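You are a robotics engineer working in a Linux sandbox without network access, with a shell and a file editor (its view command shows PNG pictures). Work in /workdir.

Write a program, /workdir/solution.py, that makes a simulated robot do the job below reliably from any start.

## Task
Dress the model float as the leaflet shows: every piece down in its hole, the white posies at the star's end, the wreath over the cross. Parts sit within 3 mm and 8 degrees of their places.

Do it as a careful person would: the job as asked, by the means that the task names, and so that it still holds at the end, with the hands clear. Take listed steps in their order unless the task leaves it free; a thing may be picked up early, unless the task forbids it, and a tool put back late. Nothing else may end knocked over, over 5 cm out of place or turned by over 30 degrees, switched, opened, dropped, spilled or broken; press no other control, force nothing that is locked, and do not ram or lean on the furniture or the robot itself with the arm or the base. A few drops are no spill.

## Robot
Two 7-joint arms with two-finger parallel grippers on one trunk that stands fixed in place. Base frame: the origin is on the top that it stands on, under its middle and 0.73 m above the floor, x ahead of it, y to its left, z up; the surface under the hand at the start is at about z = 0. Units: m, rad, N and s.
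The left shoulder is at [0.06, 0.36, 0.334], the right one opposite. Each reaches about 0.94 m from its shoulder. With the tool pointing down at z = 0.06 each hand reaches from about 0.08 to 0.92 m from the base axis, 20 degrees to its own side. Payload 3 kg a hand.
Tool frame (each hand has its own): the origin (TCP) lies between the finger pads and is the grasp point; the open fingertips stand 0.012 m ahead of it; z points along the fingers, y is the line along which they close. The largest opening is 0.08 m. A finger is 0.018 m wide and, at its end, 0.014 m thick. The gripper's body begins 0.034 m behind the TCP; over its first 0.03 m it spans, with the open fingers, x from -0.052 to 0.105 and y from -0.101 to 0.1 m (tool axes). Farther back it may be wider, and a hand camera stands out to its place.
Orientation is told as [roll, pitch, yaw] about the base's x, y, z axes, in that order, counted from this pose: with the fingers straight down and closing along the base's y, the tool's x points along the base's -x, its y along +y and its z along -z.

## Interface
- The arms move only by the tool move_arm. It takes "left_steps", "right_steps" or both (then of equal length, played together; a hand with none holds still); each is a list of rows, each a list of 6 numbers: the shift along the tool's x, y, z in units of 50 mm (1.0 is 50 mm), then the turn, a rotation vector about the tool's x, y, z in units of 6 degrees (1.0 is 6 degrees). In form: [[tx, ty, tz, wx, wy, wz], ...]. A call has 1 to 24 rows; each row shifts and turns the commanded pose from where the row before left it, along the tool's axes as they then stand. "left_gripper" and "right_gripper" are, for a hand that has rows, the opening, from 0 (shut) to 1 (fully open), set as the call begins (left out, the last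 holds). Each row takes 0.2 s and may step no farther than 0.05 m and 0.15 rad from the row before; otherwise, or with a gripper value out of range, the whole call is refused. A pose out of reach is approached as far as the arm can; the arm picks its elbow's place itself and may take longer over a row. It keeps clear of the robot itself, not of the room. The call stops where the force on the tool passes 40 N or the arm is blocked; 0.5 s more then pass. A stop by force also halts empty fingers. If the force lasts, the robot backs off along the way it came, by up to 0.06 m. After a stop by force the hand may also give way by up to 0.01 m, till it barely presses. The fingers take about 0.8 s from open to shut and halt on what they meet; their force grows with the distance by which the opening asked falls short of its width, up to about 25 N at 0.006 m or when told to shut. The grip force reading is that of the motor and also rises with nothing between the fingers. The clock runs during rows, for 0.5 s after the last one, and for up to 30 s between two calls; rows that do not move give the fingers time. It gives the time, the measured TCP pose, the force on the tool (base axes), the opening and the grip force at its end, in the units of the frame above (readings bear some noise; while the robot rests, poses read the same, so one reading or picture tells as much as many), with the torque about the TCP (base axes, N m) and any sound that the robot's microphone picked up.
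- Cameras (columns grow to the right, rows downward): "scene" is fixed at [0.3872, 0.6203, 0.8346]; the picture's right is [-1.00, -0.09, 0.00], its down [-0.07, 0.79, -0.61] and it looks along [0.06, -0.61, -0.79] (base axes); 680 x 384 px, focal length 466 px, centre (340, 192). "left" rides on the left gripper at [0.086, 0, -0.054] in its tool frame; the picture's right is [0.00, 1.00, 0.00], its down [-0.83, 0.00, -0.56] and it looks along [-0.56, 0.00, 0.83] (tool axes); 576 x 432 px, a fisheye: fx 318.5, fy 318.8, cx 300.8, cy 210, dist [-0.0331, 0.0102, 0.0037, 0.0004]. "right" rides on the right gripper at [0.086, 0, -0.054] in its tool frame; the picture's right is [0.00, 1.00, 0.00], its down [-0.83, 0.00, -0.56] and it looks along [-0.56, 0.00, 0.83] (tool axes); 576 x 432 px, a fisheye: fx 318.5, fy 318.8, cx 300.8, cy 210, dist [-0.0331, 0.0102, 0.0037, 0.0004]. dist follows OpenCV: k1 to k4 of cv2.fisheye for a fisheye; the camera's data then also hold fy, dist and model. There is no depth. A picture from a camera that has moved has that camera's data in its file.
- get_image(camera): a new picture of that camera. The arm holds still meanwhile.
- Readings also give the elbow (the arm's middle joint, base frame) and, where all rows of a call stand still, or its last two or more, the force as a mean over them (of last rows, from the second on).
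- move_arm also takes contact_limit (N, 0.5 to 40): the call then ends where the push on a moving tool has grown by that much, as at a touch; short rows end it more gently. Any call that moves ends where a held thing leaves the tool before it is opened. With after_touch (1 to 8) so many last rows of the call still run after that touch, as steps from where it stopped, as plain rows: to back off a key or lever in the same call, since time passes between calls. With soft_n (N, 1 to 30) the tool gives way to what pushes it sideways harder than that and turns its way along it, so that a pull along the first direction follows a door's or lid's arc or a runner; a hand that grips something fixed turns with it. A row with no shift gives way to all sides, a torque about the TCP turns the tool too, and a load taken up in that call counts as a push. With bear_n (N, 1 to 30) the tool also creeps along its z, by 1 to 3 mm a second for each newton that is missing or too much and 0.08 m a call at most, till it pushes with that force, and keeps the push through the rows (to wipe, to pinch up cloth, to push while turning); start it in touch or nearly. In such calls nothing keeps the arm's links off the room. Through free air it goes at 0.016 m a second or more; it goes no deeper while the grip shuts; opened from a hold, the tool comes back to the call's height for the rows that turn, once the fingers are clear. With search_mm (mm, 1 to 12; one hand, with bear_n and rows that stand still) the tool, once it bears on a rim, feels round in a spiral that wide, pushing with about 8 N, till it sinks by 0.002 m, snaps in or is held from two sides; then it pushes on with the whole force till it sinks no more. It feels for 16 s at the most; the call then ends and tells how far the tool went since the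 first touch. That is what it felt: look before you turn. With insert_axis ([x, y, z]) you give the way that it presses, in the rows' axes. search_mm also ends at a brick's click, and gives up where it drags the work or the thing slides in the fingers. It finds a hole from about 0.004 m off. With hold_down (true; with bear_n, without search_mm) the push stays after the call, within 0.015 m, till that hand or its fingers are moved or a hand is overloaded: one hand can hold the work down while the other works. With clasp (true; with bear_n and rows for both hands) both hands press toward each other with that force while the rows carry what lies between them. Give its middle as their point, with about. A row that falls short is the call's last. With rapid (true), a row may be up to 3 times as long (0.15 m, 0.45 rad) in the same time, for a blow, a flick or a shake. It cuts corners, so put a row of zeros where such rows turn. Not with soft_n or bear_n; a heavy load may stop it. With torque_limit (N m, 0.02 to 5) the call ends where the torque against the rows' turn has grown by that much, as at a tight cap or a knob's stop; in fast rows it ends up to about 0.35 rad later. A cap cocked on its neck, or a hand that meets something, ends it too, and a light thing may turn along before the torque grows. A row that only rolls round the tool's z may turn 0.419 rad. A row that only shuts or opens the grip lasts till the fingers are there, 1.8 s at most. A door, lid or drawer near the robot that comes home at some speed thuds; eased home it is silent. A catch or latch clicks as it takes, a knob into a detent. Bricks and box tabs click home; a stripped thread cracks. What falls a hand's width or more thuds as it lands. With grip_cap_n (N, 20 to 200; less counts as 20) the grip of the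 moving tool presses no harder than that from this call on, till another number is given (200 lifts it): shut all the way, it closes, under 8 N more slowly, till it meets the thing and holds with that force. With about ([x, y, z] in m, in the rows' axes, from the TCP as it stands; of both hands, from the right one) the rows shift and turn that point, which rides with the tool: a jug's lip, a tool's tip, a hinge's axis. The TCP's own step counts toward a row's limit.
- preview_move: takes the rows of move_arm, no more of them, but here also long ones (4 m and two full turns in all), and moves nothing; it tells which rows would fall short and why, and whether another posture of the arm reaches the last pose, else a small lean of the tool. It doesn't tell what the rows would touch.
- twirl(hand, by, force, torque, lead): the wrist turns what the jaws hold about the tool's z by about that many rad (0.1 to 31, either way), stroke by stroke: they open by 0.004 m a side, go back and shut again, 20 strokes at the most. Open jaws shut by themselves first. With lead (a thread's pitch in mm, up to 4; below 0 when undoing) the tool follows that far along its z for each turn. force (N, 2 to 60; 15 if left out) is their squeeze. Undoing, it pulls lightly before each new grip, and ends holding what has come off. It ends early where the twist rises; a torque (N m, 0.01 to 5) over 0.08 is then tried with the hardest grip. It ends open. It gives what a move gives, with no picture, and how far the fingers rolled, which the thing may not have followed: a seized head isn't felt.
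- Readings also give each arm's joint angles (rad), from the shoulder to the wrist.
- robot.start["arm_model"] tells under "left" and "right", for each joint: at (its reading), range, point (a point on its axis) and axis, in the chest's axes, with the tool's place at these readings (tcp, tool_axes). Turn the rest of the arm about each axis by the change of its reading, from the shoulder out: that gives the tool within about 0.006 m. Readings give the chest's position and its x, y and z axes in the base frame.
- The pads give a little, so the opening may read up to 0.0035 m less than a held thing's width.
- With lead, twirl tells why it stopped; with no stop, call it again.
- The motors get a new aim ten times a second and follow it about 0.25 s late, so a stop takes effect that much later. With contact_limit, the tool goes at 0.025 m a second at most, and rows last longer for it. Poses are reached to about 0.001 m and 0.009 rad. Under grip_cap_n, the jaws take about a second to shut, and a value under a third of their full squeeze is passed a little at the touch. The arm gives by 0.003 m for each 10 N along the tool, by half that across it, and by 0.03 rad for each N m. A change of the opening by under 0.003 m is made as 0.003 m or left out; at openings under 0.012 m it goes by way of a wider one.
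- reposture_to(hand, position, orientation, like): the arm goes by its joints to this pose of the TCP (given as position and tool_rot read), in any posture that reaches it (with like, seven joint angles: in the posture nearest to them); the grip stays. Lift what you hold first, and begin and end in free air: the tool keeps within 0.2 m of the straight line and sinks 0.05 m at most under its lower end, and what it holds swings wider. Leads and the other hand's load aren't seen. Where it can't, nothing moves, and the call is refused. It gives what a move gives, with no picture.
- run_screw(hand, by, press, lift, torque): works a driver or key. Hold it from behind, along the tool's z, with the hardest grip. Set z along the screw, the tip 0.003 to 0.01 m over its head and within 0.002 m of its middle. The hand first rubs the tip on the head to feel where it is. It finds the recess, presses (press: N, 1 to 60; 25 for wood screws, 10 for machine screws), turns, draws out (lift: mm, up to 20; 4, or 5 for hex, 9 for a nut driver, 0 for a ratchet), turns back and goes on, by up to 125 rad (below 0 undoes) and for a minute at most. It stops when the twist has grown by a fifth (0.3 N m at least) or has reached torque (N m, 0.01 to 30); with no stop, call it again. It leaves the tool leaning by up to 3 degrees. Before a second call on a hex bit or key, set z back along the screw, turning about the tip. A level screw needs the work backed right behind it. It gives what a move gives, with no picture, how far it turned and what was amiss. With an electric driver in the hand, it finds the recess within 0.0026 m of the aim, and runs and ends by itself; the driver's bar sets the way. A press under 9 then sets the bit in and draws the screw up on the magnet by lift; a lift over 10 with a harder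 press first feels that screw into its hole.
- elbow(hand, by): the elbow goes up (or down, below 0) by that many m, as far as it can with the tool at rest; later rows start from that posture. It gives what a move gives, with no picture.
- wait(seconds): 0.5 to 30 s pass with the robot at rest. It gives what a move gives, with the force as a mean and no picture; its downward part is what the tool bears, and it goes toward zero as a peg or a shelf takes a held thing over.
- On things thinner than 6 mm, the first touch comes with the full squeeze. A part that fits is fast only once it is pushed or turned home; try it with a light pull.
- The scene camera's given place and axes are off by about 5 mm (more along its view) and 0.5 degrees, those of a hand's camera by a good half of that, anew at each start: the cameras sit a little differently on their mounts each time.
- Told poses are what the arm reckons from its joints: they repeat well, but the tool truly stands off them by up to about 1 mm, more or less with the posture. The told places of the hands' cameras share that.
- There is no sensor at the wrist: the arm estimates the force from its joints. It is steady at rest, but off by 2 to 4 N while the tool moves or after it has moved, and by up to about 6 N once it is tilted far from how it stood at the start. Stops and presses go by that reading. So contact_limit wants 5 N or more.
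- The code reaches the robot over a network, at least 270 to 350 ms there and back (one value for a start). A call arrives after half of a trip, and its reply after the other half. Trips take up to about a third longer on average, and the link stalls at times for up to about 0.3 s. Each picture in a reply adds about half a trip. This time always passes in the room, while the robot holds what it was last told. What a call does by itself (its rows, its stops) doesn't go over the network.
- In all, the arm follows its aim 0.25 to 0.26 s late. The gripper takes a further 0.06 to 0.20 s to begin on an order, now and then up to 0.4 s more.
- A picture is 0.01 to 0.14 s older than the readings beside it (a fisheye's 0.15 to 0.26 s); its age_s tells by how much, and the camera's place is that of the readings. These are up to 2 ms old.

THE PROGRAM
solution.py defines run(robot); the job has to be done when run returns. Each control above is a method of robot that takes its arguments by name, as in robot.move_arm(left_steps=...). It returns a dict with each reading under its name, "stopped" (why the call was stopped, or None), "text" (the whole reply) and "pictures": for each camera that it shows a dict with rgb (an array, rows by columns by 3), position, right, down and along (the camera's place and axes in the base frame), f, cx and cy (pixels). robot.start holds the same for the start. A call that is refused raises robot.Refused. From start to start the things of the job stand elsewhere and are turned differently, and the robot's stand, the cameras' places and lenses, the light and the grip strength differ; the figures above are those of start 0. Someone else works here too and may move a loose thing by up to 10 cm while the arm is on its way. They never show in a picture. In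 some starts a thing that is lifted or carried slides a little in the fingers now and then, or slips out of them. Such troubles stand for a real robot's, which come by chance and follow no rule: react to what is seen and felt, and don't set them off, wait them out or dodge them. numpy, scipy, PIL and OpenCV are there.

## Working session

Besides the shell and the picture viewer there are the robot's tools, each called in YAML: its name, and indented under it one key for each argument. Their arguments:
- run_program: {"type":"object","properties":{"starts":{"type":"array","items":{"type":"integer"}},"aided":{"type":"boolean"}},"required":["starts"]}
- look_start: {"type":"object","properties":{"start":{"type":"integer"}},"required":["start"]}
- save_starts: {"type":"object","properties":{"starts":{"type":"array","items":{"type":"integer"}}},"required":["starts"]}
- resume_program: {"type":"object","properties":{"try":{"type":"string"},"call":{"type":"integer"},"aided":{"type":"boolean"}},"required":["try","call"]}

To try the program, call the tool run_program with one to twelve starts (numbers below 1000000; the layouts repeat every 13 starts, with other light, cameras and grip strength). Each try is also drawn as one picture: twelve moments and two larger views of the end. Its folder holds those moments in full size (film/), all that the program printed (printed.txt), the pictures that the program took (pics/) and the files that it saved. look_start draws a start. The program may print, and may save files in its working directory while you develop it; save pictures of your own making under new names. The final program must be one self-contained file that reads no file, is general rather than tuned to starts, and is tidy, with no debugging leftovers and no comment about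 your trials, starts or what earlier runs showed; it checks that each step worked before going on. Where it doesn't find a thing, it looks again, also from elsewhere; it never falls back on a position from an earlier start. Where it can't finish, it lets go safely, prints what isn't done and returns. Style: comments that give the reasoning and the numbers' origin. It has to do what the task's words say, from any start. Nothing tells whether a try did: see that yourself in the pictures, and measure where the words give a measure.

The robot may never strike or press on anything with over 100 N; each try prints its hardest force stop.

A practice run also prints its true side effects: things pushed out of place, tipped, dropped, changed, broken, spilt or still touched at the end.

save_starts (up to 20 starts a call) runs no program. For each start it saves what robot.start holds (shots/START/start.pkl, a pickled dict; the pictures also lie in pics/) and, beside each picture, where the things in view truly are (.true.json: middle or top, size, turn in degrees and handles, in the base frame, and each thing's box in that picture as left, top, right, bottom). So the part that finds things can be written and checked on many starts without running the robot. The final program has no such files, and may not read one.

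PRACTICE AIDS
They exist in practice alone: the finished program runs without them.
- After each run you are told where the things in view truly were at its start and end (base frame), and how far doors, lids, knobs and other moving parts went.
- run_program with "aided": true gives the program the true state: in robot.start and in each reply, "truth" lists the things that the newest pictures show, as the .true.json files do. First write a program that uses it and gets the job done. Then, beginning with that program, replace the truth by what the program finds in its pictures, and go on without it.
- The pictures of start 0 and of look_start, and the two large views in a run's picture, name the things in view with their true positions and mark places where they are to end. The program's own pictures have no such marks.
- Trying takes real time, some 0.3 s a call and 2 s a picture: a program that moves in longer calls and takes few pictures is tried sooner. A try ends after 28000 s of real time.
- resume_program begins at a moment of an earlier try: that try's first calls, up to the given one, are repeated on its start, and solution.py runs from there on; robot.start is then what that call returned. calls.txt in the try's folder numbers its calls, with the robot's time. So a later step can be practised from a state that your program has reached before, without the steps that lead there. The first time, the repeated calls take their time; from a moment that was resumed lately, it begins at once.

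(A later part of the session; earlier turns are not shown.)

```bash
cd /workdir && sed -n 330,610p src/70_job.py
```

```text
        # One view places a piece that rests on a known level; a leaning one needs views from several sides.
        views = [self.look_at(arm, piece.centre, heading_of(move.tool) + turn * DEG)
                 for turn in ((0,) if piece.slack is FLAT else (-70, 70, 0))]
        shift = self.aim(move, views)
        for _ in range(3):
            self.tried.pop()
            # A way into a tight corner is found by chance, so the old one is kept if it is still free and no other turns up.
            free = clearance(spot_map(scene.but(piece), piece.centre), np.array([move.start, move.tool]), move.opening).all()
            if not (move := choose() or free and shift < 3 * MM and move):
                raise Hitch(f"seen from near by, the {piece.kind} can't be got at")
            self.tried.append(move.tool)
            self.go(arm, clear_above(move.start, None, scene.heights(), 0.03), scene.heights(), move.opening, move.tool)
            views.append(self.look(arm))
            if (shift := self.aim(move, views)) < 2 * MM:
                break
        return move

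    def take(self, pick, places):
        arm, piece = pick.arm, pick.piece
        pick = self.hover(pick, lambda: self.choose_pick([piece], places, [arm]))
        if not arm.feel_to([pick.start, pick.tool]):
            arm.withdraw(ahead(arm.tool, -0.01))
            raise Trouble(f"the hand met something on its way to the {piece.kind}")
        self.close_on(arm, piece, pick.site, pick.opening, anyhow=self.setbacks and not self.scene.holder_of(piece))
        self.scene.loose.remove(piece)
        arm.withdraw(raised(arm.tool, 0.03))
        self.look(arm)

    def close_on(self, arm, piece, site, opening, anyhow=False):
        """Grip the piece. With `anyhow`, a grip on a thinner part than planned will do to lay it down by."""
        arm.grip(0)
        # The pads give by up to 3.5 mm; a piece that is gripped askew may turn square only once it is lifted.
        as_planned = site.width - 6 * MM < arm.width
        if not (as_planned or anyhow and arm.width > THINNEST) or arm.width > max(site.width + 5 * MM, opening - 4 * MM):
            arm.grip(opening)
            arm.withdraw(ahead(arm.tool, -RUN_IN))
            raise Trouble(f"the fingers didn't close on the {piece.kind} as they should")
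        arm.load = Load(piece, arm.tool, site, opening)
        if not as_planned:
            arm.load.tries = []

    def shove(self, push):
        """From over its start, come down beside the piece, make the stroke and lift off."""
        arm, piece = push.arm, push.piece
        if not arm.feel_to([push.tool]):
            arm.withdraw(raised(arm.tool, 0.02))
            raise Trouble(f"the hand met something on its way down to the {piece.kind}")
        arm.feel_to([shifted(push.tool, push.stroke)])
        piece.T = shifted(piece.T, (arm.tool - push.tool)[:3, 3] * (1, 1, 0))
        back = shifted(arm.tool, -4 * MM * unit(push.stroke))
        arm.follow([back, raised(back, 0.03)], step=0.006, preview=False)

    def push(self, push):
        self.shove(self.hover(push, lambda: self.choose_push(push.piece, [push.arm])))
        self.find_again(push.piece)

    def rake(self, pick, piece):
        """Take the cross, sweep the piece along with its foot, and stand the cross back in its hole."""
        arm, scene = pick.arm, self.scene
        self.take(pick, PLACES)
        try:
            if not (pushes := self.pushes(piece, scene.but(piece), [arm], arm.load)):
                raise Hitch(f"the cross doesn't reach the {piece.kind}")
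            push, planned = pushes[0], arm.load.T
            self.tried.append(push.tool)
            self.go(arm, clear_above(push.tool, arm.load, scene.safe_heights(), 0.03), scene.safe_heights(), work=push.tool)
            scene.confirm([self.look(arm)])
            if not sits_at("cross", arm.load.T, planned, 3 * MM):
                raise Hitch("the cross has slid in the fingers")
            self.shove(push)
        finally:
            for _ in range(5):
                with contextlib.suppress(Hitch):
                    self.pass_on([Hole(pick.piece)])
        self.find_again(piece)

    def lay_down(self, arm):
        scene, load = self.scene, arm.load
        tool = plan_rest(arm, load, scene.things, scene.table)
        scene.confirm([self.look_at(arm, spot(tool @ load.T, load.model.centre), heading_of(tool))])
        tool = plan_rest(arm, load, scene.things, scene.table)  # it may have slid on the way
        self.go(arm, clear_above(tool, load, scene.heights(), 0.02), scene.heights(), work=tool)
        arm.feel_to([tool])
        piece, arm.load = arm.held, None
        scene.loose.append(piece)
        arm.grip(max(load.opening, arm.width + 2 * FINGER_GAP))
        arm.withdraw(raised(arm.tool, 0.04))
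        self.find_again(piece)

    def hand_over(self, giver, give, take):
        """The other hand takes the piece by its head, from where its own camera sees it."""
        taker, load, site, heights = giver.other, giver.load, SITES[giver.load.kind][0], self.scene.safe_heights()
        planned, grip = load.T, inv(give @ load.T) @ take
        self.go(giver, give, heights)
        own_view = self.look(giver)
        if not sits_at(load.kind, load.T, planned, 2.5 * MM):
            return  # it has slid, so the meeting is planned anew
        piece, views = giver.held, []
        self.travel(taker, taker.solve(ahead(piece.T @ grip, -0.09)[None], taker.solve(take[None])[0])[0][0], heights, site.opening)
        try:
            for back in (0.035, 0):
                views.append(taker.look())
                fit = Fit(piece.model, giver.held.T, views, np.array([2.5 * MM] * 3 + [0.7 * DEG] * 3), spreads=(6, 4, 2, 1.5))
                piece.T = fit.T if TURNS[load.kind] else turned_like(fit.T, piece.T, 0)
                if fit.support < 0.4 or gap_between_hands(load, inv(giver.tool) @ piece.T @ grip) < MM:
                    self.find_load_from_both_hands(giver, [own_view, views[-1]])
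                    raise Hitch(f"the {load.kind} isn't where the {giver.side} hand should hold it")
                if not taker.feel_to([ahead(piece.T @ grip, -back)]):
                    raise Hitch("the hands met")
            self.close_on(taker, piece, site, site.opening)
        except Trouble:
            del load.tries[len(load.tries) // 2:]  # after two or three such failures it is laid down
            taker.withdraw(ahead(take, -0.1), step=0.02)
            self.look(giver)
            raise
        giver.load = None
        giver.grip(load.opening + 4 * MM)
        giver.withdraw(ahead(giver.tool, -0.08), step=0.02)
        self.look(taker)

    # ------------------------------------------------------------ putting it in

    def choose_place(self, arm, load, places):
        """The first of the places that the load can be put into, and the tool's pose for that."""
        scene = self.scene
        for place in places:
            if place.kind == load.kind:
                goal = scene.goal(place)
                tool = plan_place(arm, load, goal, spot_map(scene.things, goal[:3, 3]), scene.heights())
                if tool is not None:
                    return place, tool
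        return None

    def measure_goal(self, place, view):
        """Where the piece is to end as this camera sees it; what carries it stands a little loose in its own hole."""
        scene = self.scene
        scene.confirm([view])
        if not place.on:
            return scene.goal(place)
        carrier = scene.seated[place.on]
        fit = Fit(carrier.model, carrier.T, [view], PLAY, carrier.T, scene.around(carrier), spreads=(4, 2, 1.5))
        return (fit.T if fit.support > 0.4 else carrier.T) @ inv(place.on.T) @ place.T

    def seat(self, arm, place, tool):
        scene, load = self.scene, arm.load
        scene.confirm([self.look_at(arm, scene.goal(place)[:3, 3], heading_of(tool))])
        if not (choice := self.choose_place(arm, load, [place])):
            return
        goal, tool = scene.goal(place), choice[1]
        near = spot_map(scene.things, goal[:3, 3])
        depth = -near.room(carry(goal, load.model.cloud), MM).min()  # how far it has to go in
        self.go(arm, clear_above(tool, load, scene.heights(), depth + 0.02), scene.heights(), work=tool)
        for lift in (depth + 4 * MM, -2 * MM):
            goal = turned_like(self.measure_goal(place, self.look(arm)), arm.held.T, TURNS[load.kind])
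            tool = goal @ flat_pose(0, 0, 0, load.tries[0] * DEG) @ inv(load.T)
            if load.doubts >= DOUBTS or not clearance(near, raised(tool, 6 * MM)[None], load.opening)[0]:
                return  # it has slid, so the way in is planned anew
            arm.feel_to([raised(tool, max(depth + 4 * MM, arm.tool[2, 3] - tool[2, 3])), raised(tool, lift)], step=0.02 if lift > 0 else 0.004)
        if arm.tool[2, 3] - tool[2, 3] > 5 * MM:  # on the rim it would stand 12 mm high
            if load.kind == "cross":  # it is so long that a spiral would tip it in the pads and leave its foot where it is
                arm.tap_for_hole(tool)
            else:
                arm.feel_for_hole()
        self.look(arm, expected=goal)
        load.tries.pop(0)
        # With its pin half way in, it drops home by itself; the spiral may have left it leaning in the pads.
        miss = inv(goal) @ arm.held.T
        if miss[2, 3] > 6.5 * MM or np.linalg.norm(miss[:2, 3]) > 8 * MM or miss[2, 2] < np.cos(15 * DEG):
            arm.withdraw(raised(arm.tool, depth + 0.02))
            raise Hitch(f"the {load.kind} doesn't go into its place")
        self.let_go(arm, goal, near)
        scene.seat(place)

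    def let_go(self, arm, goal, near):
        """Open as wide as there is room for, centre the fingers on the piece so that neither hooks it, and lift them off."""
        load, arm.load = arm.load, None
        piece = inv(arm.tool) @ goal
        centred = arm.tool @ pose(spot(piece, UP * inv(piece)[2, 3]) * (0, 1, 0))
        openings = np.minimum(load.opening + np.array([0, 5, 10]) * MM, OPEN)
        roomy = clearance(near, np.array([raised(centred, 2 * MM)] * 3), openings) >= 3 * MM
        own = carry(inv(centred) @ goal, load.model.cloud)  # too wide, the fingers would hold the cross by its drapes
        roomy &= [Model(gripper_solids(opening), spacing=None).distance(own).min() > 2 * MM for opening in openings]
        arm.grip(openings[roomy].max(initial=load.opening))
        arm.follow([centred, raised(centred, 0.05)], 0.0125, preview=False)
        if self.scene.shows(load.kind, goal, self.look(arm)):
            return
        arm.grip(0)
        if arm.width < THINNEST:
            raise Trouble(f"the {load.kind} didn't stay in its place")
        arm.load = load
        self.look(arm)
        raise Hitch(f"the {load.kind} has clung to a finger")

    # ------------------------------------------------------------ the whole

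    def due(self, step):
        """The step's open places that can be filled; after three setbacks another one comes first."""
        seated = self.scene.seated
        places = [place for place in PLACES if place.step == step and place not in seated and (not place.on or place.on in seated)]
        turn = self.setbacks // 3 % max(len(places), 1)
        return places[turn:] + places[:turn]

    def pass_on(self, places):
        """Bring a load a step nearer to one of the places, or lay it down. Gives whether there was one."""
        if arm := next((arm for arm in self.arms if arm.load), None):
            wanted = arm.load.doubts < DOUBTS and arm.load.tries and any(place.kind == arm.load.kind for place in places)
            if wanted and (choice := self.choose_place(arm, arm.load, places)):
                self.seat(arm, *choice)
            elif wanted and (meetings := plan_handover(arm, arm.load, self.scene)):
                self.hand_over(arm, *meetings[RANDOM.integers(len(meetings)) if self.setbacks else 0])
            else:
                self.lay_down(arm)
        return arm is not None

    def advance(self, places):
        """Do the next thing toward filling one of the places."""
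        scene = self.scene
        if self.pass_on(places):
            return
        pieces = [piece for piece in scene.loose if any(piece.kind == place.kind for place in places)]
        if not pieces:
            self.setbacks += PATIENCE // 3  # three surveys that don't show it are enough
            raise Trouble(f"no {places[0].kind} is to be seen")
        move = self.choose_rescue(places) or self.choose_pick(pieces, places, self.arms)
        # A tight pick may be what failed, and any pick once the setbacks go on: so every other time a push comes first.
        if isinstance(move, Pick) and self.setbacks % 2 and (move.margin < 3 * MM or self.setbacks > 4):
            move = self.choose_push(move.piece, self.arms) or move
        for piece in pieces:
            move = move or self.choose_push(piece, self.arms)
            if not move and (pick := self.choose_rake(piece)):
                self.rake(pick, piece)
                return
            move = move or self.choose_clearing(piece)
        if isinstance(move, Pick):
            self.take(move, places if move.piece in pieces else [])
        elif move:
            self.push(move)
        else:
            self.search(pieces[0].centre)
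            raise Hitch(f"the {pieces[0].kind} can't be got at")

    def fill(self, step):
        """Fill the places of one step of the leaflet. After a trouble, and after every fourth hitch, the table is surveyed anew."""
        self.setbacks, self.tried, moves = 0, [], 0
        while self.setbacks < PATIENCE and moves < 3 * PATIENCE:
            try:
                if not self.sure:
                    self.survey()
                if not (places := self.due(step)):
                    return
                self.advance(places)
                moves += 1
                if len(self.due(step)) < len(places):
                    self.setbacks, self.tried, moves = 0, [], 0
            except (Trouble, ValueError) as trouble:  # the latter is a fit that had nothing to go by
                print(f"Setback: {trouble}.")
                self.setbacks += 1
                self.sure = self.sure and isinstance(trouble, Hitch) and self.setbacks % 4 > 0

    def run(self):
        for _ in range(ROUNDS):
            for step in sorted({place.step for place in PLACES}):
                self.fill(step)
            with contextlib.suppress(Trouble):
                if self.scene and self.inspect():
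                    break
            self.sure = False
        for arm in self.arms:
            with contextlib.suppress(Trouble):
                if arm.load:
                    self.lay_down(arm)
            with contextlib.suppress(Trouble):
                self.park(arm, arm.other.tool, UNSEEN)
        left_open = [place.kind for place in PLACES if not self.scene or place not in self.scene.seated]
        print("Not in place: " + ", ".join(left_open) + "." if left_open else "The float is dressed.")


def run(robot):
    Job(robot).run()
```

```bash
cd /workdir && cat src/48_scene.py
```

```text
# ---------------------------------------------------------------- what lies where

class Trouble(Exception):
    """A step didn't go as planned; the message says how. Things may not be where they were seen."""


class Hitch(Trouble):
    """A trouble that left everything where it was."""


class Place:
    """Where a piece is to end, in the float's frame, its step in the leaflet, and the place that carries it."""

    def __init__(self, step, kind, xy, z, on=None):
        self.step, self.kind, self.T, self.on = step, kind, pose(np.array([*xy, z]) * MM), on


class Hole:
    """Where a piece stood in a board, in the base frame: it goes back there once it has served as a tool."""

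    def __init__(self, piece):
        self.kind, self.T, self.on = piece.kind, piece.T, None


def leaflet_order():
    mound = Place(1, "mound", (0, 0), TIER)
    sticks = [Place(2, "candlestick", xy, TIER) for xy in STICK_HOLES]
    cross = Place(6, "cross", (0, 0), TIER + 21, on=mound)  # its foot goes 22 mm into the mound
    return [mound, Place(1, "knocker", SLOT, DECK), *sticks,
            *(Place(3, "white posy" if y < 0 else "pink posy", (x, y), DECK) for x, y in POSY_HOLES),
            *(Place(4, "lantern", xy, DECK) for xy in LANTERN_HOLES),
            *(Place(5, "taper", xy, TIER + 41, on=stick) for xy, stick in zip(STICK_HOLES, sticks)),
            cross, Place(7, "wreath", (0, 0), TIER + 21 + 92, on=cross)]  # it rests on the crossbar


PLACES = leaflet_order()
# How far a thing may be from where it was seen before: about the error of a view from far off.
SETTLED = np.array([2 * MM, 2 * MM, 1e-6, 1e-6, 1e-6, 1 * DEG])
# How loosely a piece stands in its hole, which is 1.6 mm wider than its pin.
PLAY = np.array([MM, MM, 1e-6, 1 * DEG, 1 * DEG, 3 * DEG])


def overlap(piece, thing):
    """How deep a piece, but for its pin, reaches into another thing."""
    body = piece.model.skin[piece.model.skin[:, 2] > 0]
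    return -thing.model.distance(carry(inv(thing.T) @ piece.T, body)).min()


def lying_flat(piece, level):
    """The piece as it could rest on that level, in the poses within 15 degrees of its own."""
    model, count, guesses = piece.model, TURNS[piece.kind] or 72, []
    for rest in model.rests[1:]:
        ups = rest[2, :3] @ rot(np.outer(np.arange(count) * 2 * np.pi / count, UP)) @ piece.T[:3, :3].T
        up = ups[ups[:, 2].argmax()]
        if up[2] > np.cos(15 * DEG):
            T = pose(piece.centre, swing(up, UP) @ piece.T[:3, :3]) @ pose(-model.centre)
            guesses.append(Thing(piece.kind, model, raised(T, level - carry(T, model.corners)[:, 2].min())))
    return guesses


def sits_at(kind, T, goal, within, lean=6 * DEG):
    """Whether a piece at T is within so many metres of the goal, and turned like it; the task allows 8 degrees."""
    miss = inv(turned_like(goal, T, TURNS[kind])) @ T
    return np.linalg.norm(miss[:3, 3]) < within and np.linalg.norm(turn_of(miss[:3, :3])) < lean


class Scene:
    """Everything on the table, as last seen. It begins with the table and the float."""

    def __init__(self, views, arms):
        self.arms, self.stand = arms, Thing("stand", STAND, np.eye(4))
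        self.boards, self.leaflet, self.loose, self.seated = [], None, [], {}
        self.table = Table([Backdrop(view) for view in views])
        self.float = find_fixture([Backdrop(view, self.table, [self.stand]) for view in views[::2]], "float", FLOAT)
        if self.float is None:
            raise Trouble("the float isn't to be seen")

    @property
    def fixtures(self):
        return [thing for thing in (self.stand, self.float, self.leaflet, *self.boards) if thing]

    @property
    def things(self):
        return [*self.fixtures, *self.seated.values(), *self.loose]

    def but(self, thing):
        return [other for other in self.things if other is not thing]

    def around(self, thing, reach=0.12):
        """The other things that could hide a part of this one."""
        return [other for other in self.but(thing)
                if np.linalg.norm(other.centre - thing.centre) < other.model.radius + thing.model.radius + reach]

    def heights(self):
        return table_map(self.things)

    def safe_heights(self):
        """The heights that hold even if the float or a piece has been moved by 10 cm since it was seen."""
        return self.heights().at_least(table_map(self.but(self.leaflet)).widened(0.1))

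    def missing(self, kind):
        known = self.things + [arm.load for arm in self.arms if arm.load]
        return sum(place.kind == kind for place in PLACES) - sum(thing.kind == kind for thing in known)

    def lacks(self):
        return any(self.missing(kind) > 0 for kind in MODELS)

    def goal(self, place):
        return place.T if isinstance(place, Hole) else self.float.T @ place.T

    def piece_at(self, place):
        return Thing(place.kind, MODELS[place.kind], self.goal(place))

    def seat(self, place):
        """Note a place as filled. What carries it must be there, too."""
        if isinstance(place, Hole):
            self.loose.append(self.piece_at(place))
        else:
            self.seated[place] = self.piece_at(place)
        if place.on:
            self.seat(place.on)

    def holder_of(self, piece):
        """The float or the board that a piece stands in or on, else None."""
        return next((thing for thing in (self.float, *self.boards) if piece.T[2, 2] > 0.99
                     and thing.model.distance(spot(inv(thing.T) @ piece.T, (0, 0, -5 * MM))) < 0), None)

    def could_hold_piece(self, points):
        free = (self.table.inside_by(points) > 5 * MM) & (points[:, 2] > 0) & (points[:, 2] < TALLEST)
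        for thing in self.fixtures:
            free &= thing.model.distance(carry(inv(thing.T), points)) > (0 if thing.kind in ("float", "board") else 0.012)
        return free

    def level(self, xy):
        """The height of the face under a place."""
        return max([0.0] + [thing.model.tops(thing.T, xy[None, :2])[0] for thing in (self.float, *self.boards)])

    def fit(self, thing, views, **options):
        fit = Fit(thing.model, thing.T, views, thing.slack, others=self.around(thing), **options)
        thing.T, thing.support = fit.T, fit.support
        return fit

    def shows(self, kind, T, view):
        """Whether the view shows such a piece standing at T, by its outline and its colours."""
        piece = Thing(kind, MODELS[kind], T, PLAY)
        return (self.fit(piece, [view], spreads=(3, 2, 1.5)).support > 0.33
                and judge([Backdrop(view, self.table, self.things)], piece.model, piece.T[None])[1][0] > 0)

    def confirm(self, views):
        """Measure the float and the boards anew, as far as they show; what is stuck in them goes along."""
        for thing in (self.float, *self.boards):
            fit = Fit(thing.model, thing.T, views, SETTLED, others=self.around(thing), spreads=(5, 2.5, 1.2))
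            if fit.count < 80:
                continue
            if fit.weakest < 0.3 or np.linalg.norm((fit.T - thing.T)[:3, 3]) > 8 * MM:
                raise Trouble(f"the {thing.kind} isn't where it was")
            for piece in self.loose:
                if self.holder_of(piece) is thing:
                    piece.T = fit.T @ inv(thing.T) @ piece.T
            thing.T = fit.T
        for place, piece in self.seated.items():
            piece.T = self.goal(place)

    def take_stock(self, views, earlier):
        """Find all the rest. From an earlier scene come the float's heading and the places that were filled."""
        backdrops = [Backdrop(view, self.table, self.fixtures) for view in views]
        ends = [self.float.T, self.float.T @ flat_pose(0, 0, 0, np.pi)]
        if earlier:
            self.float.T = max(ends, key=lambda T: T[:3, 0] @ earlier.float.T[:3, 0])
        else:  # only the star's end has a slot; the other one is bare deck
            slot = np.array([(x, SLOT[1] + y, DECK) for x in (-6, -3, 0, 3, 6) for y in (-1.5, 1.5)]) * MM
            self.float.T = min(ends, key=lambda T: sum(b.likelihood_at(carry(T, slot), "deck") for b in backdrops))
        for _ in range(2):
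            if board := find_fixture(backdrops, "board", BOARD):
                self.fit(board, views, spreads=(8, 6, 4, 2, 1))
                self.boards.append(board)
                for backdrop in backdrops:
                    backdrop.paint(board)
        self.leaflet = find_fixture(backdrops, "leaflet", LEAFLET)
        backdrops = [b.with_things([self.leaflet] if self.leaflet else []) for b in backdrops]
        self.keep_seated(earlier.seated if earlier else [], backdrops)
        backdrops = [b.with_things(self.seated.values()) for b in backdrops]
        self.find_pieces(backdrops, earlier.loose if earlier else [])
        return backdrops

    def keep_seated(self, places, backdrops):
        """Take these places as filled, but for those where the pictures clearly show no such piece."""
        pieces = {place: self.piece_at(place) for place in places}
        bare = [b.with_things(pieces.values()) for b in backdrops]
        for hidden, backdrop in zip(bare, backdrops):
            hidden.known = backdrop.known
        for place, piece in pieces.items():
            _, mean, views = np.ravel(judge(bare, piece.model, piece.T[None]))
            if mean > 0.5 or views < 1:
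                self.seat(place)

    def possible(self, guess):
        """Whether a piece can lie so: over the table, resting on something, and not sunk in anything."""
        lowest, around = carry(guess.T, guess.model.corners)[:, 2].min(), self.around(guess, 0)
        deepest = max([overlap(guess, other) for other in around], default=-1)
        return (self.could_hold_piece(guess.centre[None])[0] and lowest > -6 * MM
                and (lowest < 6 * MM or deepest > -6 * MM) and deepest < 5 * MM)

    def rate(self, guess, backdrops):
        """How well a guess at a piece matches in colour and outline once it is fitted."""
        self.fit(guess, [b.view for b in backdrops])
        total, mean, views = np.ravel(judge(backdrops, guess.model, guess.T[None]))
        # With three more freedoms a leaning pose always matches a little better.
        return (mean > 1 and views > 1.2 and self.possible(guess)) * total * guess.support * (1 if guess.slack is FLAT else 0.85)

    def find_pieces(self, backdrops, hunches):
        """Add the missing pieces that the views show: first those in holes, then those anywhere, the hunches among them."""
        guesses = [self.piece_at(place) for place in PLACES if place not in self.seated]
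        for board, hole in itertools.product(self.boards, BOARD_HOLES):
            guesses += [Thing(kind, model, board.T @ pose(np.array([*hole, BOARD_TOP]) * MM)) for kind, model in MODELS.items()]
        self.accept([(guess, facing(backdrops, guess.centre, 5)) for guess in guesses], backdrops, 1.5, 0.5)
        for least in (1.7, 1.0):
            guesses = [(copy.copy(hunch), facing(backdrops, hunch.centre, 5)) for hunch in hunches]
            for material, kinds in TELLTALES.items():
                kinds = [kind for kind in kinds if self.missing(kind) > 0]
                for seed in unexplained(backdrops, material, self.could_hold_piece) if kinds else []:
                    seeing = facing(backdrops, seed, 5)
                    guesses += [(guess, seeing) for kind in kinds
                                for guess in guesses_around(seeing, kind, material, seed, self.level(seed)) if self.possible(guess)]
            self.accept(guesses, backdrops, least, 0.33)
        for piece, place in itertools.product(list(self.loose), PLACES):
            if piece.kind == place.kind and sits_at(place.kind, piece.T, self.goal(place), 4 * MM):
                self.loose.remove(piece)
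                self.seat(place)

    def hiding_places(self, backdrops):
        """Where a missing piece is likeliest: where its colours show unexplained, then where the table showed least."""
        places = [seed for material, kinds in TELLTALES.items() if any(self.missing(kind) > 0 for kind in kinds)
                  for seed in unexplained(backdrops, material, self.could_hold_piece)]
        cells = np.mgrid[0:0.95:0.02, -0.7:0.7:0.02, 0:1].reshape(3, -1).T
        cells[:, 2] = 0.012 - table_map(self.fixtures).room(cells, 0)
        cells = cells[self.could_hold_piece(cells) & (cells[:, 2] < 0.15) & (self.table.inside_by(cells) > 0.03)]
        seen = sum(b.gain_at(cells, 0, 0)[1] for b in backdrops) + RANDOM.uniform(0, 2, len(cells))
        # Pieces that fall come to rest near the float and the boards as a rule.
        seen += 10 * table_map([self.float, *self.boards]).apart(cells, 0.01)
        places = places[:3] + list(cells[np.argsort(seen)])
        kept = []
        while places and len(kept) < 6:
            kept.append(places[0])
            places = [place for place in places if np.linalg.norm(place - kept[-1]) > 0.12]
        return kept

    def accept(self, guesses, backdrops, least_gain, least_support):
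        """Take the clearest guess against its rivals, let it explain its pixels away, and go on with the next."""
        while guesses := self.ranked(guesses, least_gain):
            leader, seeing = guesses[0]
            rivals = [guess for guess, _ in guesses if np.linalg.norm(guess.centre - leader.centre) < 0.025]
            guesses = [pair for pair in guesses if pair[0] not in rivals]
            best, best_rate = None, 0
            for count, guess in enumerate(rivals[:30]):
                # A true pose has over 0.6 of its outline on edges as a rule; a false one that has the right colours, 0.4.
                if count >= 4 and best and best.support > 0.6:
                    break
                rate = self.rate(guess, seeing)
                if rate > best_rate and guess.support > least_support:
                    best, best_rate = guess, rate
            for guess in lying_flat(best, self.level(best.centre)) if best and best.slack is FREE else []:
                rate = self.rate(guess, seeing)
                if rate > best_rate and guess.support > least_support:
                    best, best_rate = guess, rate
            if best:
                if best.kind == "wreath" and best.T[2, 2] < 0:  # both its faces are alike
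                    best.T = best.T @ pose(2 * best.model.centre, rot((np.pi, 0, 0)))
                self.loose.append(best)
                for backdrop in backdrops:
                    backdrop.paint(best)

    def ranked(self, guesses, least):
        """The guesses that are still open and explain enough, the best first and each only once."""
        scored, kept = [], []
        for guess, seeing in guesses:
            if self.missing(guess.kind) > 0 and all(np.linalg.norm(guess.centre - p.centre) > 0.012 for p in self.loose):
                total, mean, _ = np.ravel(judge(seeing, guess.model, guess.T[None]))
                if mean > least:
                    scored.append((total / len(seeing) * (1 if guess.slack is FLAT else 0.8), guess, seeing))
        for _, guess, seeing in sorted(scored, key=lambda entry: -entry[0]):
            if not any(guess.kind == other.kind and guess.slack is other.slack and guess.T[:3, 2] @ other.T[:3, 2] > 0.97
                       and np.linalg.norm(guess.centre - other.centre) < 3 * MM
                       and not (TURNS[guess.kind] and abs(guess.T[:3, 0] @ other.T[:3, 0]) < 0.97) for other, _ in kept):
                kept.append((guess, seeing))
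        return kept
```

```bash
cd /workdir && cat src/50_arms.py; sed -n 259,310p src/60_plans.py
```

```text
# ---------------------------------------------------------------- arms

LINK = 0.058    # the radius of the arm's links and joints
CEILING = 0.45  # from here, even the 0.15 m long cross hangs clear of all on the table


def evenly(corners):
    """Postures at most 0.1 rad apart from each corner to the next."""
    return np.vstack([corners[0], *(np.linspace(a, b, int(np.abs(b - a).max() / 0.1) + 2)[1:] for a, b in zip(corners, corners[1:]))])


class Arm:
    """One arm with its hand and camera. Both arms share `readings`, the newest reply."""

    # An elbow-up posture with the wrist in the middle of its range, and how much each joint is drawn to it.
    REST = np.array([0, 0, 0, 2.1, 0, 1.1, -0.785])
    PULL = np.array([0.1, 0.2, 0.5, 0.2, 0.5, 0.3, 0.0])

    def __init__(self, robot, side, readings):
        self.robot, self.side, self.readings = robot, side, readings
        self.sign = 1 if side == "left" else -1
        model = robot.start["arm_model"][side]
        chest = pose(readings["chest position"], np.array(readings["chest axes"]).T)
        self.at, self.range = np.array(model["at"]), np.array(model["range"])
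        self.points, self.axes = carry(chest, np.array(model["point"])), unit(np.array(model["axis"]) @ chest[:3, :3].T)
        self.tool_at = chest @ pose(model["tcp"], rot(turn_of(np.array(model["tool_axes"]).T)))
        self.mount = np.eye(4)    # how far the camera sits off its place
        self.calibrated = self.parked = False
        self.white = np.ones(3)   # the table's colour in this camera
        self.load = None          # the piece in the fingers
        self.other = None

    def reading(self, name):
        return np.array(self.readings[f"{self.side}_{name}"])

    @property
    def tool(self):
        return pose(self.reading("position"), Rotation.from_euler("xyz", self.reading("tool_rot")).as_matrix() @ FINGERS_DOWN)

    @property
    def joints(self):
        return self.reading("joint angles")

    @property
    def width(self):
        return float(self.reading("width"))

    def forward(self, q):
        """For n postures: the tool's poses, and the points and directions of the joints' axes."""
        R, t, points, axes = np.eye(3), np.zeros((len(q), 3)), [], []
        for point, axis, change in zip(self.points, self.axes, (q - self.at).T[:, :, None, None]):
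            points.append(R @ point + t)
            axes.append(R @ axis + 0 * t)
            cross = np.cross(np.eye(3), axis)
            R = R @ (np.eye(3) + np.sin(change) * cross + (1 - np.cos(change)) * (cross @ cross))
            t = points[-1] - R @ point
        return pose(t, R) @ self.tool_at, np.stack(points, 1), np.stack(axes, 1)

    def solve(self, tools, near=None, swivel=0.0):
        """Postures for these tool poses, and how far each stays from a joint's end (below 0: out of reach).

        They are the nearest to the postures `near`, or else to the rest posture. `swivel` draws
        the third joint toward that reading, which lays the elbow over to one side.
        """
        rest = self.REST + np.eye(7)[2] * swivel
        if near is None:
            q = np.tile(rest, (len(tools), 1))
            q[:, 0] = self.turn_toward(spot(tools, (0, 0, -0.2))) - swivel
            q[:, 6] += self.twist(self.forward(q)[0], tools)
        else:
            q = np.array(np.broadcast_to(near, (len(tools), 7)))
        low, high = self.range[:, 0] + 0.05, self.range[:, 1] - 0.05
        draws = near is None or swivel != 0
        for left in range(30 if draws else 14, -1, -1):
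            now, points, axes = self.forward(q)
            # A radian counts as 0.3 m; the damping keeps the steps small near a stretched or folded arm.
            miss = np.hstack([tools[:, :3, 3] - now[:, :3, 3], 0.3 * turn_of(tools[:, :3, :3] @ np.swapaxes(now[:, :3, :3], 1, 2))])
            drawn = draws and left > 6
            if left == 0 or not drawn and np.abs(miss).max(initial=0) < 0.05 * MM:
                break
            slopes = np.concatenate([np.cross(axes, now[:, None, :3, 3] - points), 0.3 * axes], 2)
            drift = (rest - q) * self.PULL * 0.3 * drawn
            wanted = miss - np.einsum("nij,ni->nj", slopes, drift)
            step = drift + (slopes @ np.linalg.solve(np.swapaxes(slopes, 1, 2) @ slopes + 5e-4 * np.eye(6), wanted[..., None]))[..., 0]
            q = q + step / np.maximum(1, np.abs(step).max(1) / 0.4)[:, None]
            q[:, :6] = np.clip(q[:, :6], low[:6], high[:6])
        if draws:
            q[:, 6] = (q[:, 6] - self.REST[6] + np.pi) % (2 * np.pi) - np.pi + self.REST[6]
        spare = np.minimum(q - self.range[:, 0], self.range[:, 1] - q).min(1)
        return q, np.where(np.linalg.norm(miss, axis=1) < 1.5 * MM, spare, -1.0)

    def turn_toward(self, points):
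        """The first joint's reading at which the arm points at these places."""
        out = points - self.points[0]
        return np.arctan2(out[..., 1], out[..., 0]) * np.sign(self.axes[0, 2])

    def twist(self, now, tools):
        """The last joint's turn that best brings the tool's x axis round to where it is wanted."""
        x = np.einsum("nij,ni->nj", swing(now[:, :3, 2], tools[:, :3, 2]) @ now[:, :3, :3], tools[:, :3, 0])
        return np.arctan2(x[:, 1], x[:, 0]) * np.sign(self.axes[6] @ self.tool_at[:3, 2])

    def balls(self, q):
        """Centres of balls of radius LINK that cover the arm from the wrist back; the first seven lie below the elbow."""
        tools, p, a = self.forward(q)
        p, a = np.swapaxes(p, 0, 1), np.swapaxes(a, 0, 1)
        along = unit(a[4] * np.sum(a[4] * (p[4] - p[3]), -1, keepdims=True))  # the two arms count this joint opposite ways
        forearm = [p[4] - along * back + a[5] * side for back, side in ((0, 0), (0, 0.072), (0.08, 0.062), (0.16, 0.03), (0.23, 0), (0.3, 0))]
        knuckles = [p[joint] + a[joint] * side * half for joint, half in ((3, 0.055), (1, 0.07)) for side in (-1, 1)]
        return np.stack([spot(tools, (0, 0, -0.22)), *forearm, *knuckles, *(p[1] + (p[2] - p[1]) * share for share in (0.3, 0.55, 0.8))], 1)

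    def order(self, control, **arguments):
        try:
            self.readings.update(getattr(self.robot, control)(**arguments))
        except self.robot.Refused as refusal:
            raise Hitch(f"the {self.side} arm's order was refused: {refusal}")
        stopped = self.readings["stopped"]
        if stopped and self.load and "left the tool" in stopped:
            self.readings.update(self.robot.wait(seconds=1))  # the opening tells, once the fingers have shut
        return stopped

    def falls_short(self, rows):
        return "short by" in self.robot.preview_move(**{self.side + "_steps": rows})["text"]

    def follow(self, goals, step=0.045, opening=None, preview=True, **options):
        """Move straight from goal to goal. Gives why the arm was stopped, or None.

        An arm that falls short strays from its way, so the rows are previewed first.
        """
        goals = list(goals)
        if opening is not None:
            options[self.side + "_gripper"] = float(np.clip(opening / OPEN, 0, 1))
        while goals:
            rows, at = [], self.tool  # a call's rows count from where the tool is
            while goals and len(rows) < 24:
                whole = inv(at) @ goals[0]
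                count = int(max(np.linalg.norm(whole[:3, 3]) / step, np.linalg.norm(turn_of(whole[:3, :3])) / 0.14)) + 1
                end = between(at, goals[0], 1 / count) if count > 1 else goals.pop(0)
                change, at = inv(at) @ end, end
                rows.append(np.r_[change[:3, 3] / (50 * MM), turn_of(change[:3, :3]) / (6 * DEG)].tolist())
            if preview and self.falls_short(rows):
                raise Hitch(f"the {self.side} hand can't get there from its posture")
            if stopped := self.order("move_arm", **{self.side + "_steps": rows}, **options):
                return stopped
            if not self.is_at(at, 12 * MM):
                return "it has strayed from its way"
        return None

    def expect_free(self, stopped):
        if stopped:
            raise Trouble(f"the {self.side} hand didn't get to its aim: {stopped}")

    def is_at(self, goal, within):
        miss = inv(goal) @ self.tool
        return np.linalg.norm(miss[:3, 3]) < within and np.linalg.norm(turn_of(miss[:3, :3])) < within / 0.12

    def grip(self, opening):
        self.follow([self.tool], opening=opening, preview=False)

    def withdraw(self, goal, step=0.006):
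        """Go back the way that the hand came, slowly, so that a pin or a finger slides out without catching."""
        self.follow([goal], step, preview=False)

    def feel_to(self, goals, step=0.02):
        """Move through the goals till the hand touches something. 6 N is just over the force reading's drift."""
        self.follow(goals, step, contact_limit=6)
        return self.is_at(goals[-1], 3 * MM)

    def feel_for_hole(self):
        """Bear on a rim and feel round it in a spiral, straight down whichever way the hand leans."""
        self.order("move_arm", **{self.side + "_steps": [[0] * 6] * 3}, bear_n=8, search_mm=4,
                   insert_axis=(-UP @ self.tool[:3, :3]).tolist())

    def tap_for_hole(self, seated):
        """Lift off a rim and come down beside the aim, on one side after the other. A peg's chamfer takes in 1.5 mm."""
        for turn in np.array([180, 0, 120, 240, 60, 300]) * DEG:
            aim = seated @ pose(1.5 * MM * np.array([np.cos(turn), np.sin(turn), 0]))
            self.follow([raised(self.tool, 6 * MM), raised(aim, self.tool[2, 3] - aim[2, 3] + 6 * MM)], 0.004, preview=False)
            self.feel_to([raised(aim, -2 * MM)], step=0.004)
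            if self.tool[2, 3] - seated[2, 3] < 5 * MM:
                return

    def is_boxed_in(self):
        """Whether a joint's end or the robot's guard keeps the hand from going straight up."""
        lift = CEILING - self.tool[2, 3]
        rows = [np.r_[self.tool[2, :3] * lift / 10 / (50 * MM), 0, 0, 0].tolist()] * 10
        return lift > 0 and (self.solve(raised(self.tool, lift)[None], self.joints)[1][0] <= 0 or self.falls_short(rows))

    def try_each(self, goals):
        """Feel toward the first of the goals that is in reach."""
        for goal in goals:
            with contextlib.suppress(Hitch):
                self.feel_to([goal])
                return

    def turn_joints(self, q):
        """Go to a posture with all joints turning evenly. Rows would let the elbow drift, so they are the second choice."""
        way = self.forward(np.linspace(self.joints, q, 17))[0]
        places = way[:, :3, 3]
        bulge = np.linalg.norm(places - np.linspace(places[0], places[-1], 17), axis=1).max()
        if bulge > 0.15 or places[:, 2].min() < places[[0, -1], 2].min() - 0.04:  # the robot allows 0.2 and 0.05
            self.turn_joints((self.joints + q) / 2)
            self.turn_joints(q)
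            return
        try:
            stopped = self.order("reposture_to", hand=self.side, position=places[-1].tolist(), like=q.tolist(),
                                 orientation=Rotation.from_matrix(way[-1, :3, :3] @ FINGERS_DOWN).as_euler("xyz").tolist())
        except Hitch:
            stopped = self.follow(way[1:])
        self.expect_free(stopped)

    def go_by(self, corners, posture, opening):
        """Go up to the first corner, through the others and down to the posture; the fingers move only once they are up.

        Gives False at a corner that the joints miss by so much that the hand would take another way from there.
        """
        way, self.parked = list(self.forward(np.vstack([evenly(corners), posture]))[0]), False
        by_joints = np.abs(np.diff(corners, axis=0)).max() > 0.5
        if (by_joints or opening and opening > self.width + 5 * MM) and not self.is_at(way[0], 4 * MM):
            self.expect_free(self.follow([way.pop(0)]))
        if by_joints:
            for here, there in zip(corners, corners[1:]):
                if np.abs(self.joints - here).max() > 0.3:
                    return False
                self.turn_joints(there)
            way = way[-1:]
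        if not self.is_at(way[-1], 4 * MM) or opening is not None and abs(opening - self.width) > 2 * MM:
            self.expect_free(self.follow(way, opening=opening))
        return True

    def look(self):
        other_hand = Thing("hand", Model(gripper_solids(self.other.width), spacing=None), self.other.tool)
        self.readings.update(self.robot.get_image(camera=self.side))
        return View(self.readings["pictures"][self.side], self.mount, self.white, self.tool, self.width, [other_hand])

    @property
    def held(self):
        """The load in the base frame."""
        return Thing(self.load.kind, self.load.model, self.tool @ self.load.T)
        return []
    (q_give, spare_give), (q_take, spare_take) = giver.solve(gives), taker.solve(takes)
    spare = np.minimum(spare_give, spare_take)
    for arm, tools, q in ((giver, gives, q_give), (taker, takes, q_take)):
        drawn_back, spare_there = arm.solve(ahead(tools, -0.1), q)
        spare = np.where(nears_post(arm, drawn_back), -1, np.minimum(spare, spare_there))
    links = np.linalg.norm(giver.balls(q_give)[:, :, None] - taker.balls(q_take)[:, None], axis=-1).min((1, 2))
    good = (spare > 0.15) & (links > 2 * LINK + 0.05) & arm_is_clear(giver, q_give, heights) & arm_is_clear(taker, q_take, heights)
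    strain = ((q_give - giver.REST) ** 2 + (q_take - taker.REST) ** 2) @ (giver.PULL + 0.03)
    # Should it drop, a piece may bounce and roll about as far as it fell: so it should be low, and that far from the table's edge.
    fall, to_edge = takes[:, 2, 3], scene.table.inside_by(takes[:, :3, 3])
    merit = np.minimum(spare, 0.5) - 0.2 * strain - 2 * fall - 4 * np.maximum(fall - to_edge, 0)
    return [(gives[k], takes[k]) for k in np.argsort(-merit) if good[k]][:6]


def plan_place(arm, load, goal, near, wide):
    """The best tool pose that puts the load at the goal or turned alike, or None. `near` is a fine map of that spot.

    A piece drops its last millimetres by itself if the fingertips touch down first. One that is
    already in the fingers gets more leeway, lest a millimetre of error undo the plan it was taken by.
    """
    count, taken = TURNS[load.kind] or 36, load is arm.load
    tools = goal @ pose((0, 0, 0), rot(np.outer(np.arange(count) * 2 * np.pi / count, UP))) @ inv(load.T)
    if tools[0, 2, 2] > -np.cos((62 if taken else 56) * DEG):
        return None
    margin = clearance(near, raised(tools, (4.5 if taken else 2) * MM), load.opening)
    spare, q = reachable(arm, tools, wide)
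    merit = 200 * np.minimum(margin, 6 * MM) + 2 * np.minimum(spare, 0.5) - 0.2 * np.abs(q[:, 6] - arm.joints[6])
    good = (margin >= (1 if taken else 2) * MM) & (spare > (0.08 if taken else 0.14))
    return tools[np.argmax(np.where(good, merit, -np.inf))] if good.any() else None


def squareness(site, piece_axes, tool_axes):
    """The direction in the piece that the fingers should close along, of those that the site allows the nearest."""
    closing = tool_axes[..., :, 1]
    axis = piece_axes[:, "xyz".find(site.across)]  # "round" and "facets" give the last, z
    along = (closing @ axis)[..., None]
    return unit(along * axis if site.across in "xyz" else closing - along * axis)


def askew_grips(piece, site, heights):
    """Tool poses and openings that fit into corners where the hand can't line up with the piece.

    The fingers close up to 42 degrees off square, and the piece turns square as they shut. Each row of
    numbers is the hand's lean and heading, the grip's shift along the piece, and how much less deep it is.
    """
    cloud = carry(piece.T, piece.model.cloud)

    def grips(rows):
        tools = ahead(pose(carry(piece.T, np.outer(site.height + rows[:, 3], UP)), leaning(rows)), -rows[:, 4])
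        x, y, z = np.abs(carry(inv(tools), cloud) + (0, 0, 0.1)).T
        passed = (x < 11.5 * MM) & (z < 0.114)
```

```bash
cd /workdir && cat dev/drops.py dev/tail.py dev/mkfresh.py dev/z3.py; nproc; free -g
```

```text
from dev.util import *
import lib,sys,os
runs=[d[5:] for d in sorted(glob.glob('runs/025_*')+glob.glob('runs/022_*')) if '97' not in d and '90' not in d]
def case(seed):
    R=np.random.default_rng(seed)
    while True:
        run=runs[R.integers(len(runs))]; n=int(R.integers(30,len(glob.glob(f'runs/{run}/v*.pkl'))-30))
        J,v=job_at(run,n); S=J.scene
        if v.p['load'] or S.leaflet is None or any(S.missing(k) for k in MODELS): continue
        op=[p for p in PLACES if p not in S.seated]
        if not op: continue
        places=J.due(min(p.step for p in op)); c=[t for t in S.loose if t.kind==places[0].kind]
        if not c or c[0].kind in('mound',): continue
        p=c[R.integers(len(c))]; others=S.but(p); rests=[T for T in p.model.rests[1:] if abs(T[2,2])<.5] or list(p.model.rests[1:])
        for _ in range(40):
            at=p.centre+(S.float.centre-p.centre)*R.uniform(0,1)+R.normal(size=3)*.08
            T=flat_pose(at[0],at[1],0,R.uniform(-np.pi,np.pi))@rests[R.integers(len(rests))]
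            H=Heights(others,at,.24,MM); ok=lambda T:H.room(carry(T,p.model.cloud),0).min()>-.3*MM and S.table.inside_by(spot(T,p.model.centre)[None])[0]>.01
            if not ok(T): continue
            w=unit(np.cross(T[:3,2],UP))*R.choice([-1,1])
            for k in range(60):
                if not ok(shifted(T,w*2*MM)): break
                T=shifted(T,w*2*MM)
            if k==59 or S.table.inside_by(spot(T,p.model.centre)[None])[0]<.015: continue
            p.T=T; return J,p,places,f'{seed} {run[-3:]} v{n} {p.kind} {(p.centre*1e3).round()[:2]}'
def solve(J,p,places):
    S=J.scene; out=[]
    for i in range(6):
        m=J.choose_pick([p],places,J.arms); tag=''
        if m is None:
            keep=lib.freeing_strokes; lib.freeing_strokes=lambda *a:[]; m=J.choose_push(p,J.arms); lib.freeing_strokes=keep
        if m is None: m=J.choose_push(p,J.arms); tag='F'
        if m is None and (k:=J.choose_rake(p)):
            m=next(iter(J.pushes(p,[o for o in S.but(p) if o is not k.piece],[k.arm],k.load)),None)
            if m is None: out.append('rake lost'); continue
            tag=f'R{k.arm.side[0]} lean{angle(m.tool[:3,2],-UP)/DEG:.0f} z{carry(m.tool@k.load.T,k.load.model.corners)[:,2].min()*1e3:.0f} '
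        if m is None: m=J.choose_clearing(p); tag='C'
        if m is None: return False,out
        if isinstance(m,Push): out.append(f'{tag}push{np.linalg.norm(m.stroke)*100:.0f}@{angle(m.stroke,m.piece.T[:3,2])/DEG:.0f}'); m.piece.T=shifted(m.piece.T,m.stroke)
        elif m.piece is p: return True,out+[f'pick m{m.margin*1e3:.0f}']
        else: out.append('clear '+m.piece.kind); S.loose.remove(m.piece)
    return False,out
if __name__=='__main__':
    for seed in (range(int(sys.argv[1]),int(sys.argv[2])) if sys.argv[1]!='s' else map(int,sys.argv[2:])):
        J,p,places,name=case(seed); t=time.time(); ok,out=solve(J,p,places)
        print('ok  ' if ok else 'FAIL',name,out,'%.0fs'%(time.time()-t),flush=True)

_init=Job.__init__
def _i(J,robot):
    if 'arm_model' not in robot.start: robot.start['arm_model']={'left': {'at': [0.12182, 0.01833, 0.07295, 2.05687, -0.00052, 1.06692, 0.19565], 'range': [[-2.86234, 2.86234], [-1.72788, 1.72788], [-2.86234, 2.86234], [0.10472, 3.03687], [-2.86234, 2.86234], [-0.57596, 3.12414], [-3.64774, 2.07694]], 'point': [[0.06, 0.36, 0.0], [0.06, 0.36, 0.0], [0.0657, 0.3593, 0.316], [0.1466, 0.3433, 0.3145], [0.5156, 0.2703, 0.2012], [0.5156, 0.2703, 0.2012], [0.6018, 0.2532, 0.0941]], 'axis': [[0.0, 0.0, -1.0], [0.1216, 0.9926, 0.0], [-0.0181, 0.0022, -0.9998], [0.1937, 0.9811, -0.0013], [-0.8588, 0.1702, 0.4832], [0.1939, 0.981, -0.0008], [0.0006, 0.0007, 1.0]], 'slides': [False, False, False, False, False, False, False], 'tcp': [0.6018, 0.2531, -0.0059], 'tool_axes': [[-1.0, -0.0004, 0.0006], [-0.0004, 1.0, -0.0007], [-0.0006, -0.0007, -1.0]]}, 'right': {'at': [0.16685, -0.244, 0.13579, 2.2321, 0.03543, 1.15104, 0.28431], 'range': [[-2.86234, 2.86234], [-1.72788, 1.72788], [-2.86234, 2.86234], [0.10472, 3.03687], [-2.86234, 2.86234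], [-0.57596, 3.12414], [-3.64774, 2.07694]], 'point': [[0.06, -0.36, 0.0], [0.06, -0.36, 0.0], [-0.0153, -0.3727, 0.3067], [0.0611, -0.3485, 0.3264], [0.4292, -0.238, 0.2454], [0.4292, -0.238, 0.2454], [0.5137, -0.2133, 0.1385]], 'axis': [[0.0, 0.0, 1.0], [-0.1661, 0.9861, 0.0], [-0.2382, -0.0401, 0.9704], [-0.294, 0.9552, -0.0327], [0.8768, 0.256, -0.407], [-0.2803, 0.9599, -0.0003], [0.0007, -0.0001, -1.0]], 'slides': [False, False, False, False, False, False, False], 'tcp': [0.5138, -0.2133, 0.0385], 'tool_axes': [[-1.0, 0.0002, -0.0007], [0.0002, 1.0, -0.0001], [0.0007, -0.0001, -1.0]]}}
    _init(J,robot)
Job.__init__=_i
CAP[:]=[26,9000]
# resume tail that only supplies arm_model (job surveys from scratch): python dev/mkfresh.py START SETBACKCAP
import sys,pickle,base64
m=pickle.load(open(f'shots/{sys.argv[1]}/start.pkl','rb'))['arm_model']
open('dev/tail.py','w').write(f'''
_init=Job.__init__
def _i(J,robot):
    if 'arm_model' not in robot.start: robot.start['arm_model']={m!r}
    _init(J,robot)
Job.__init__=_i
CAP[:]=[{sys.argv[2]},9000]
''')
from dev.util import *
for run in ('032_start5810','033_start7771'):
    J,v=job_at(run,27); S=J.scene; p=[t for t in S.loose if t.kind=='lantern'][0]; print(run)
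    for i in range(6):
        t=time.time(); m=J.choose_pick([p],J.due(3) or [pl for pl in PLACES if pl.kind=='lantern' and pl not in S.seated],J.arms) or J.choose_push(p,J.arms) or J.choose_clearing(p)
        if m is None: print('  none',time.time()-t); break
        if isinstance(m,Push): print('  push',m.piece.kind,m.arm.side,(m.stroke*1e3).round(),'tip z',spot(m.tool,12*MM*UP)[2].round(3),'%.0fs'%(time.time()-t)); m.piece.T=shifted(m.piece.T,m.stroke)
        else:
            print('  pick',m.piece.kind,desc(m),'%.0fs'%(time.time()-t))
            if m.piece is p: break
            S.loose.remove(m.piece)
2
               total        used        free      shared  buff/cache   available
Mem:               3           0           3           0           0           3
Swap:              0           0           0
```

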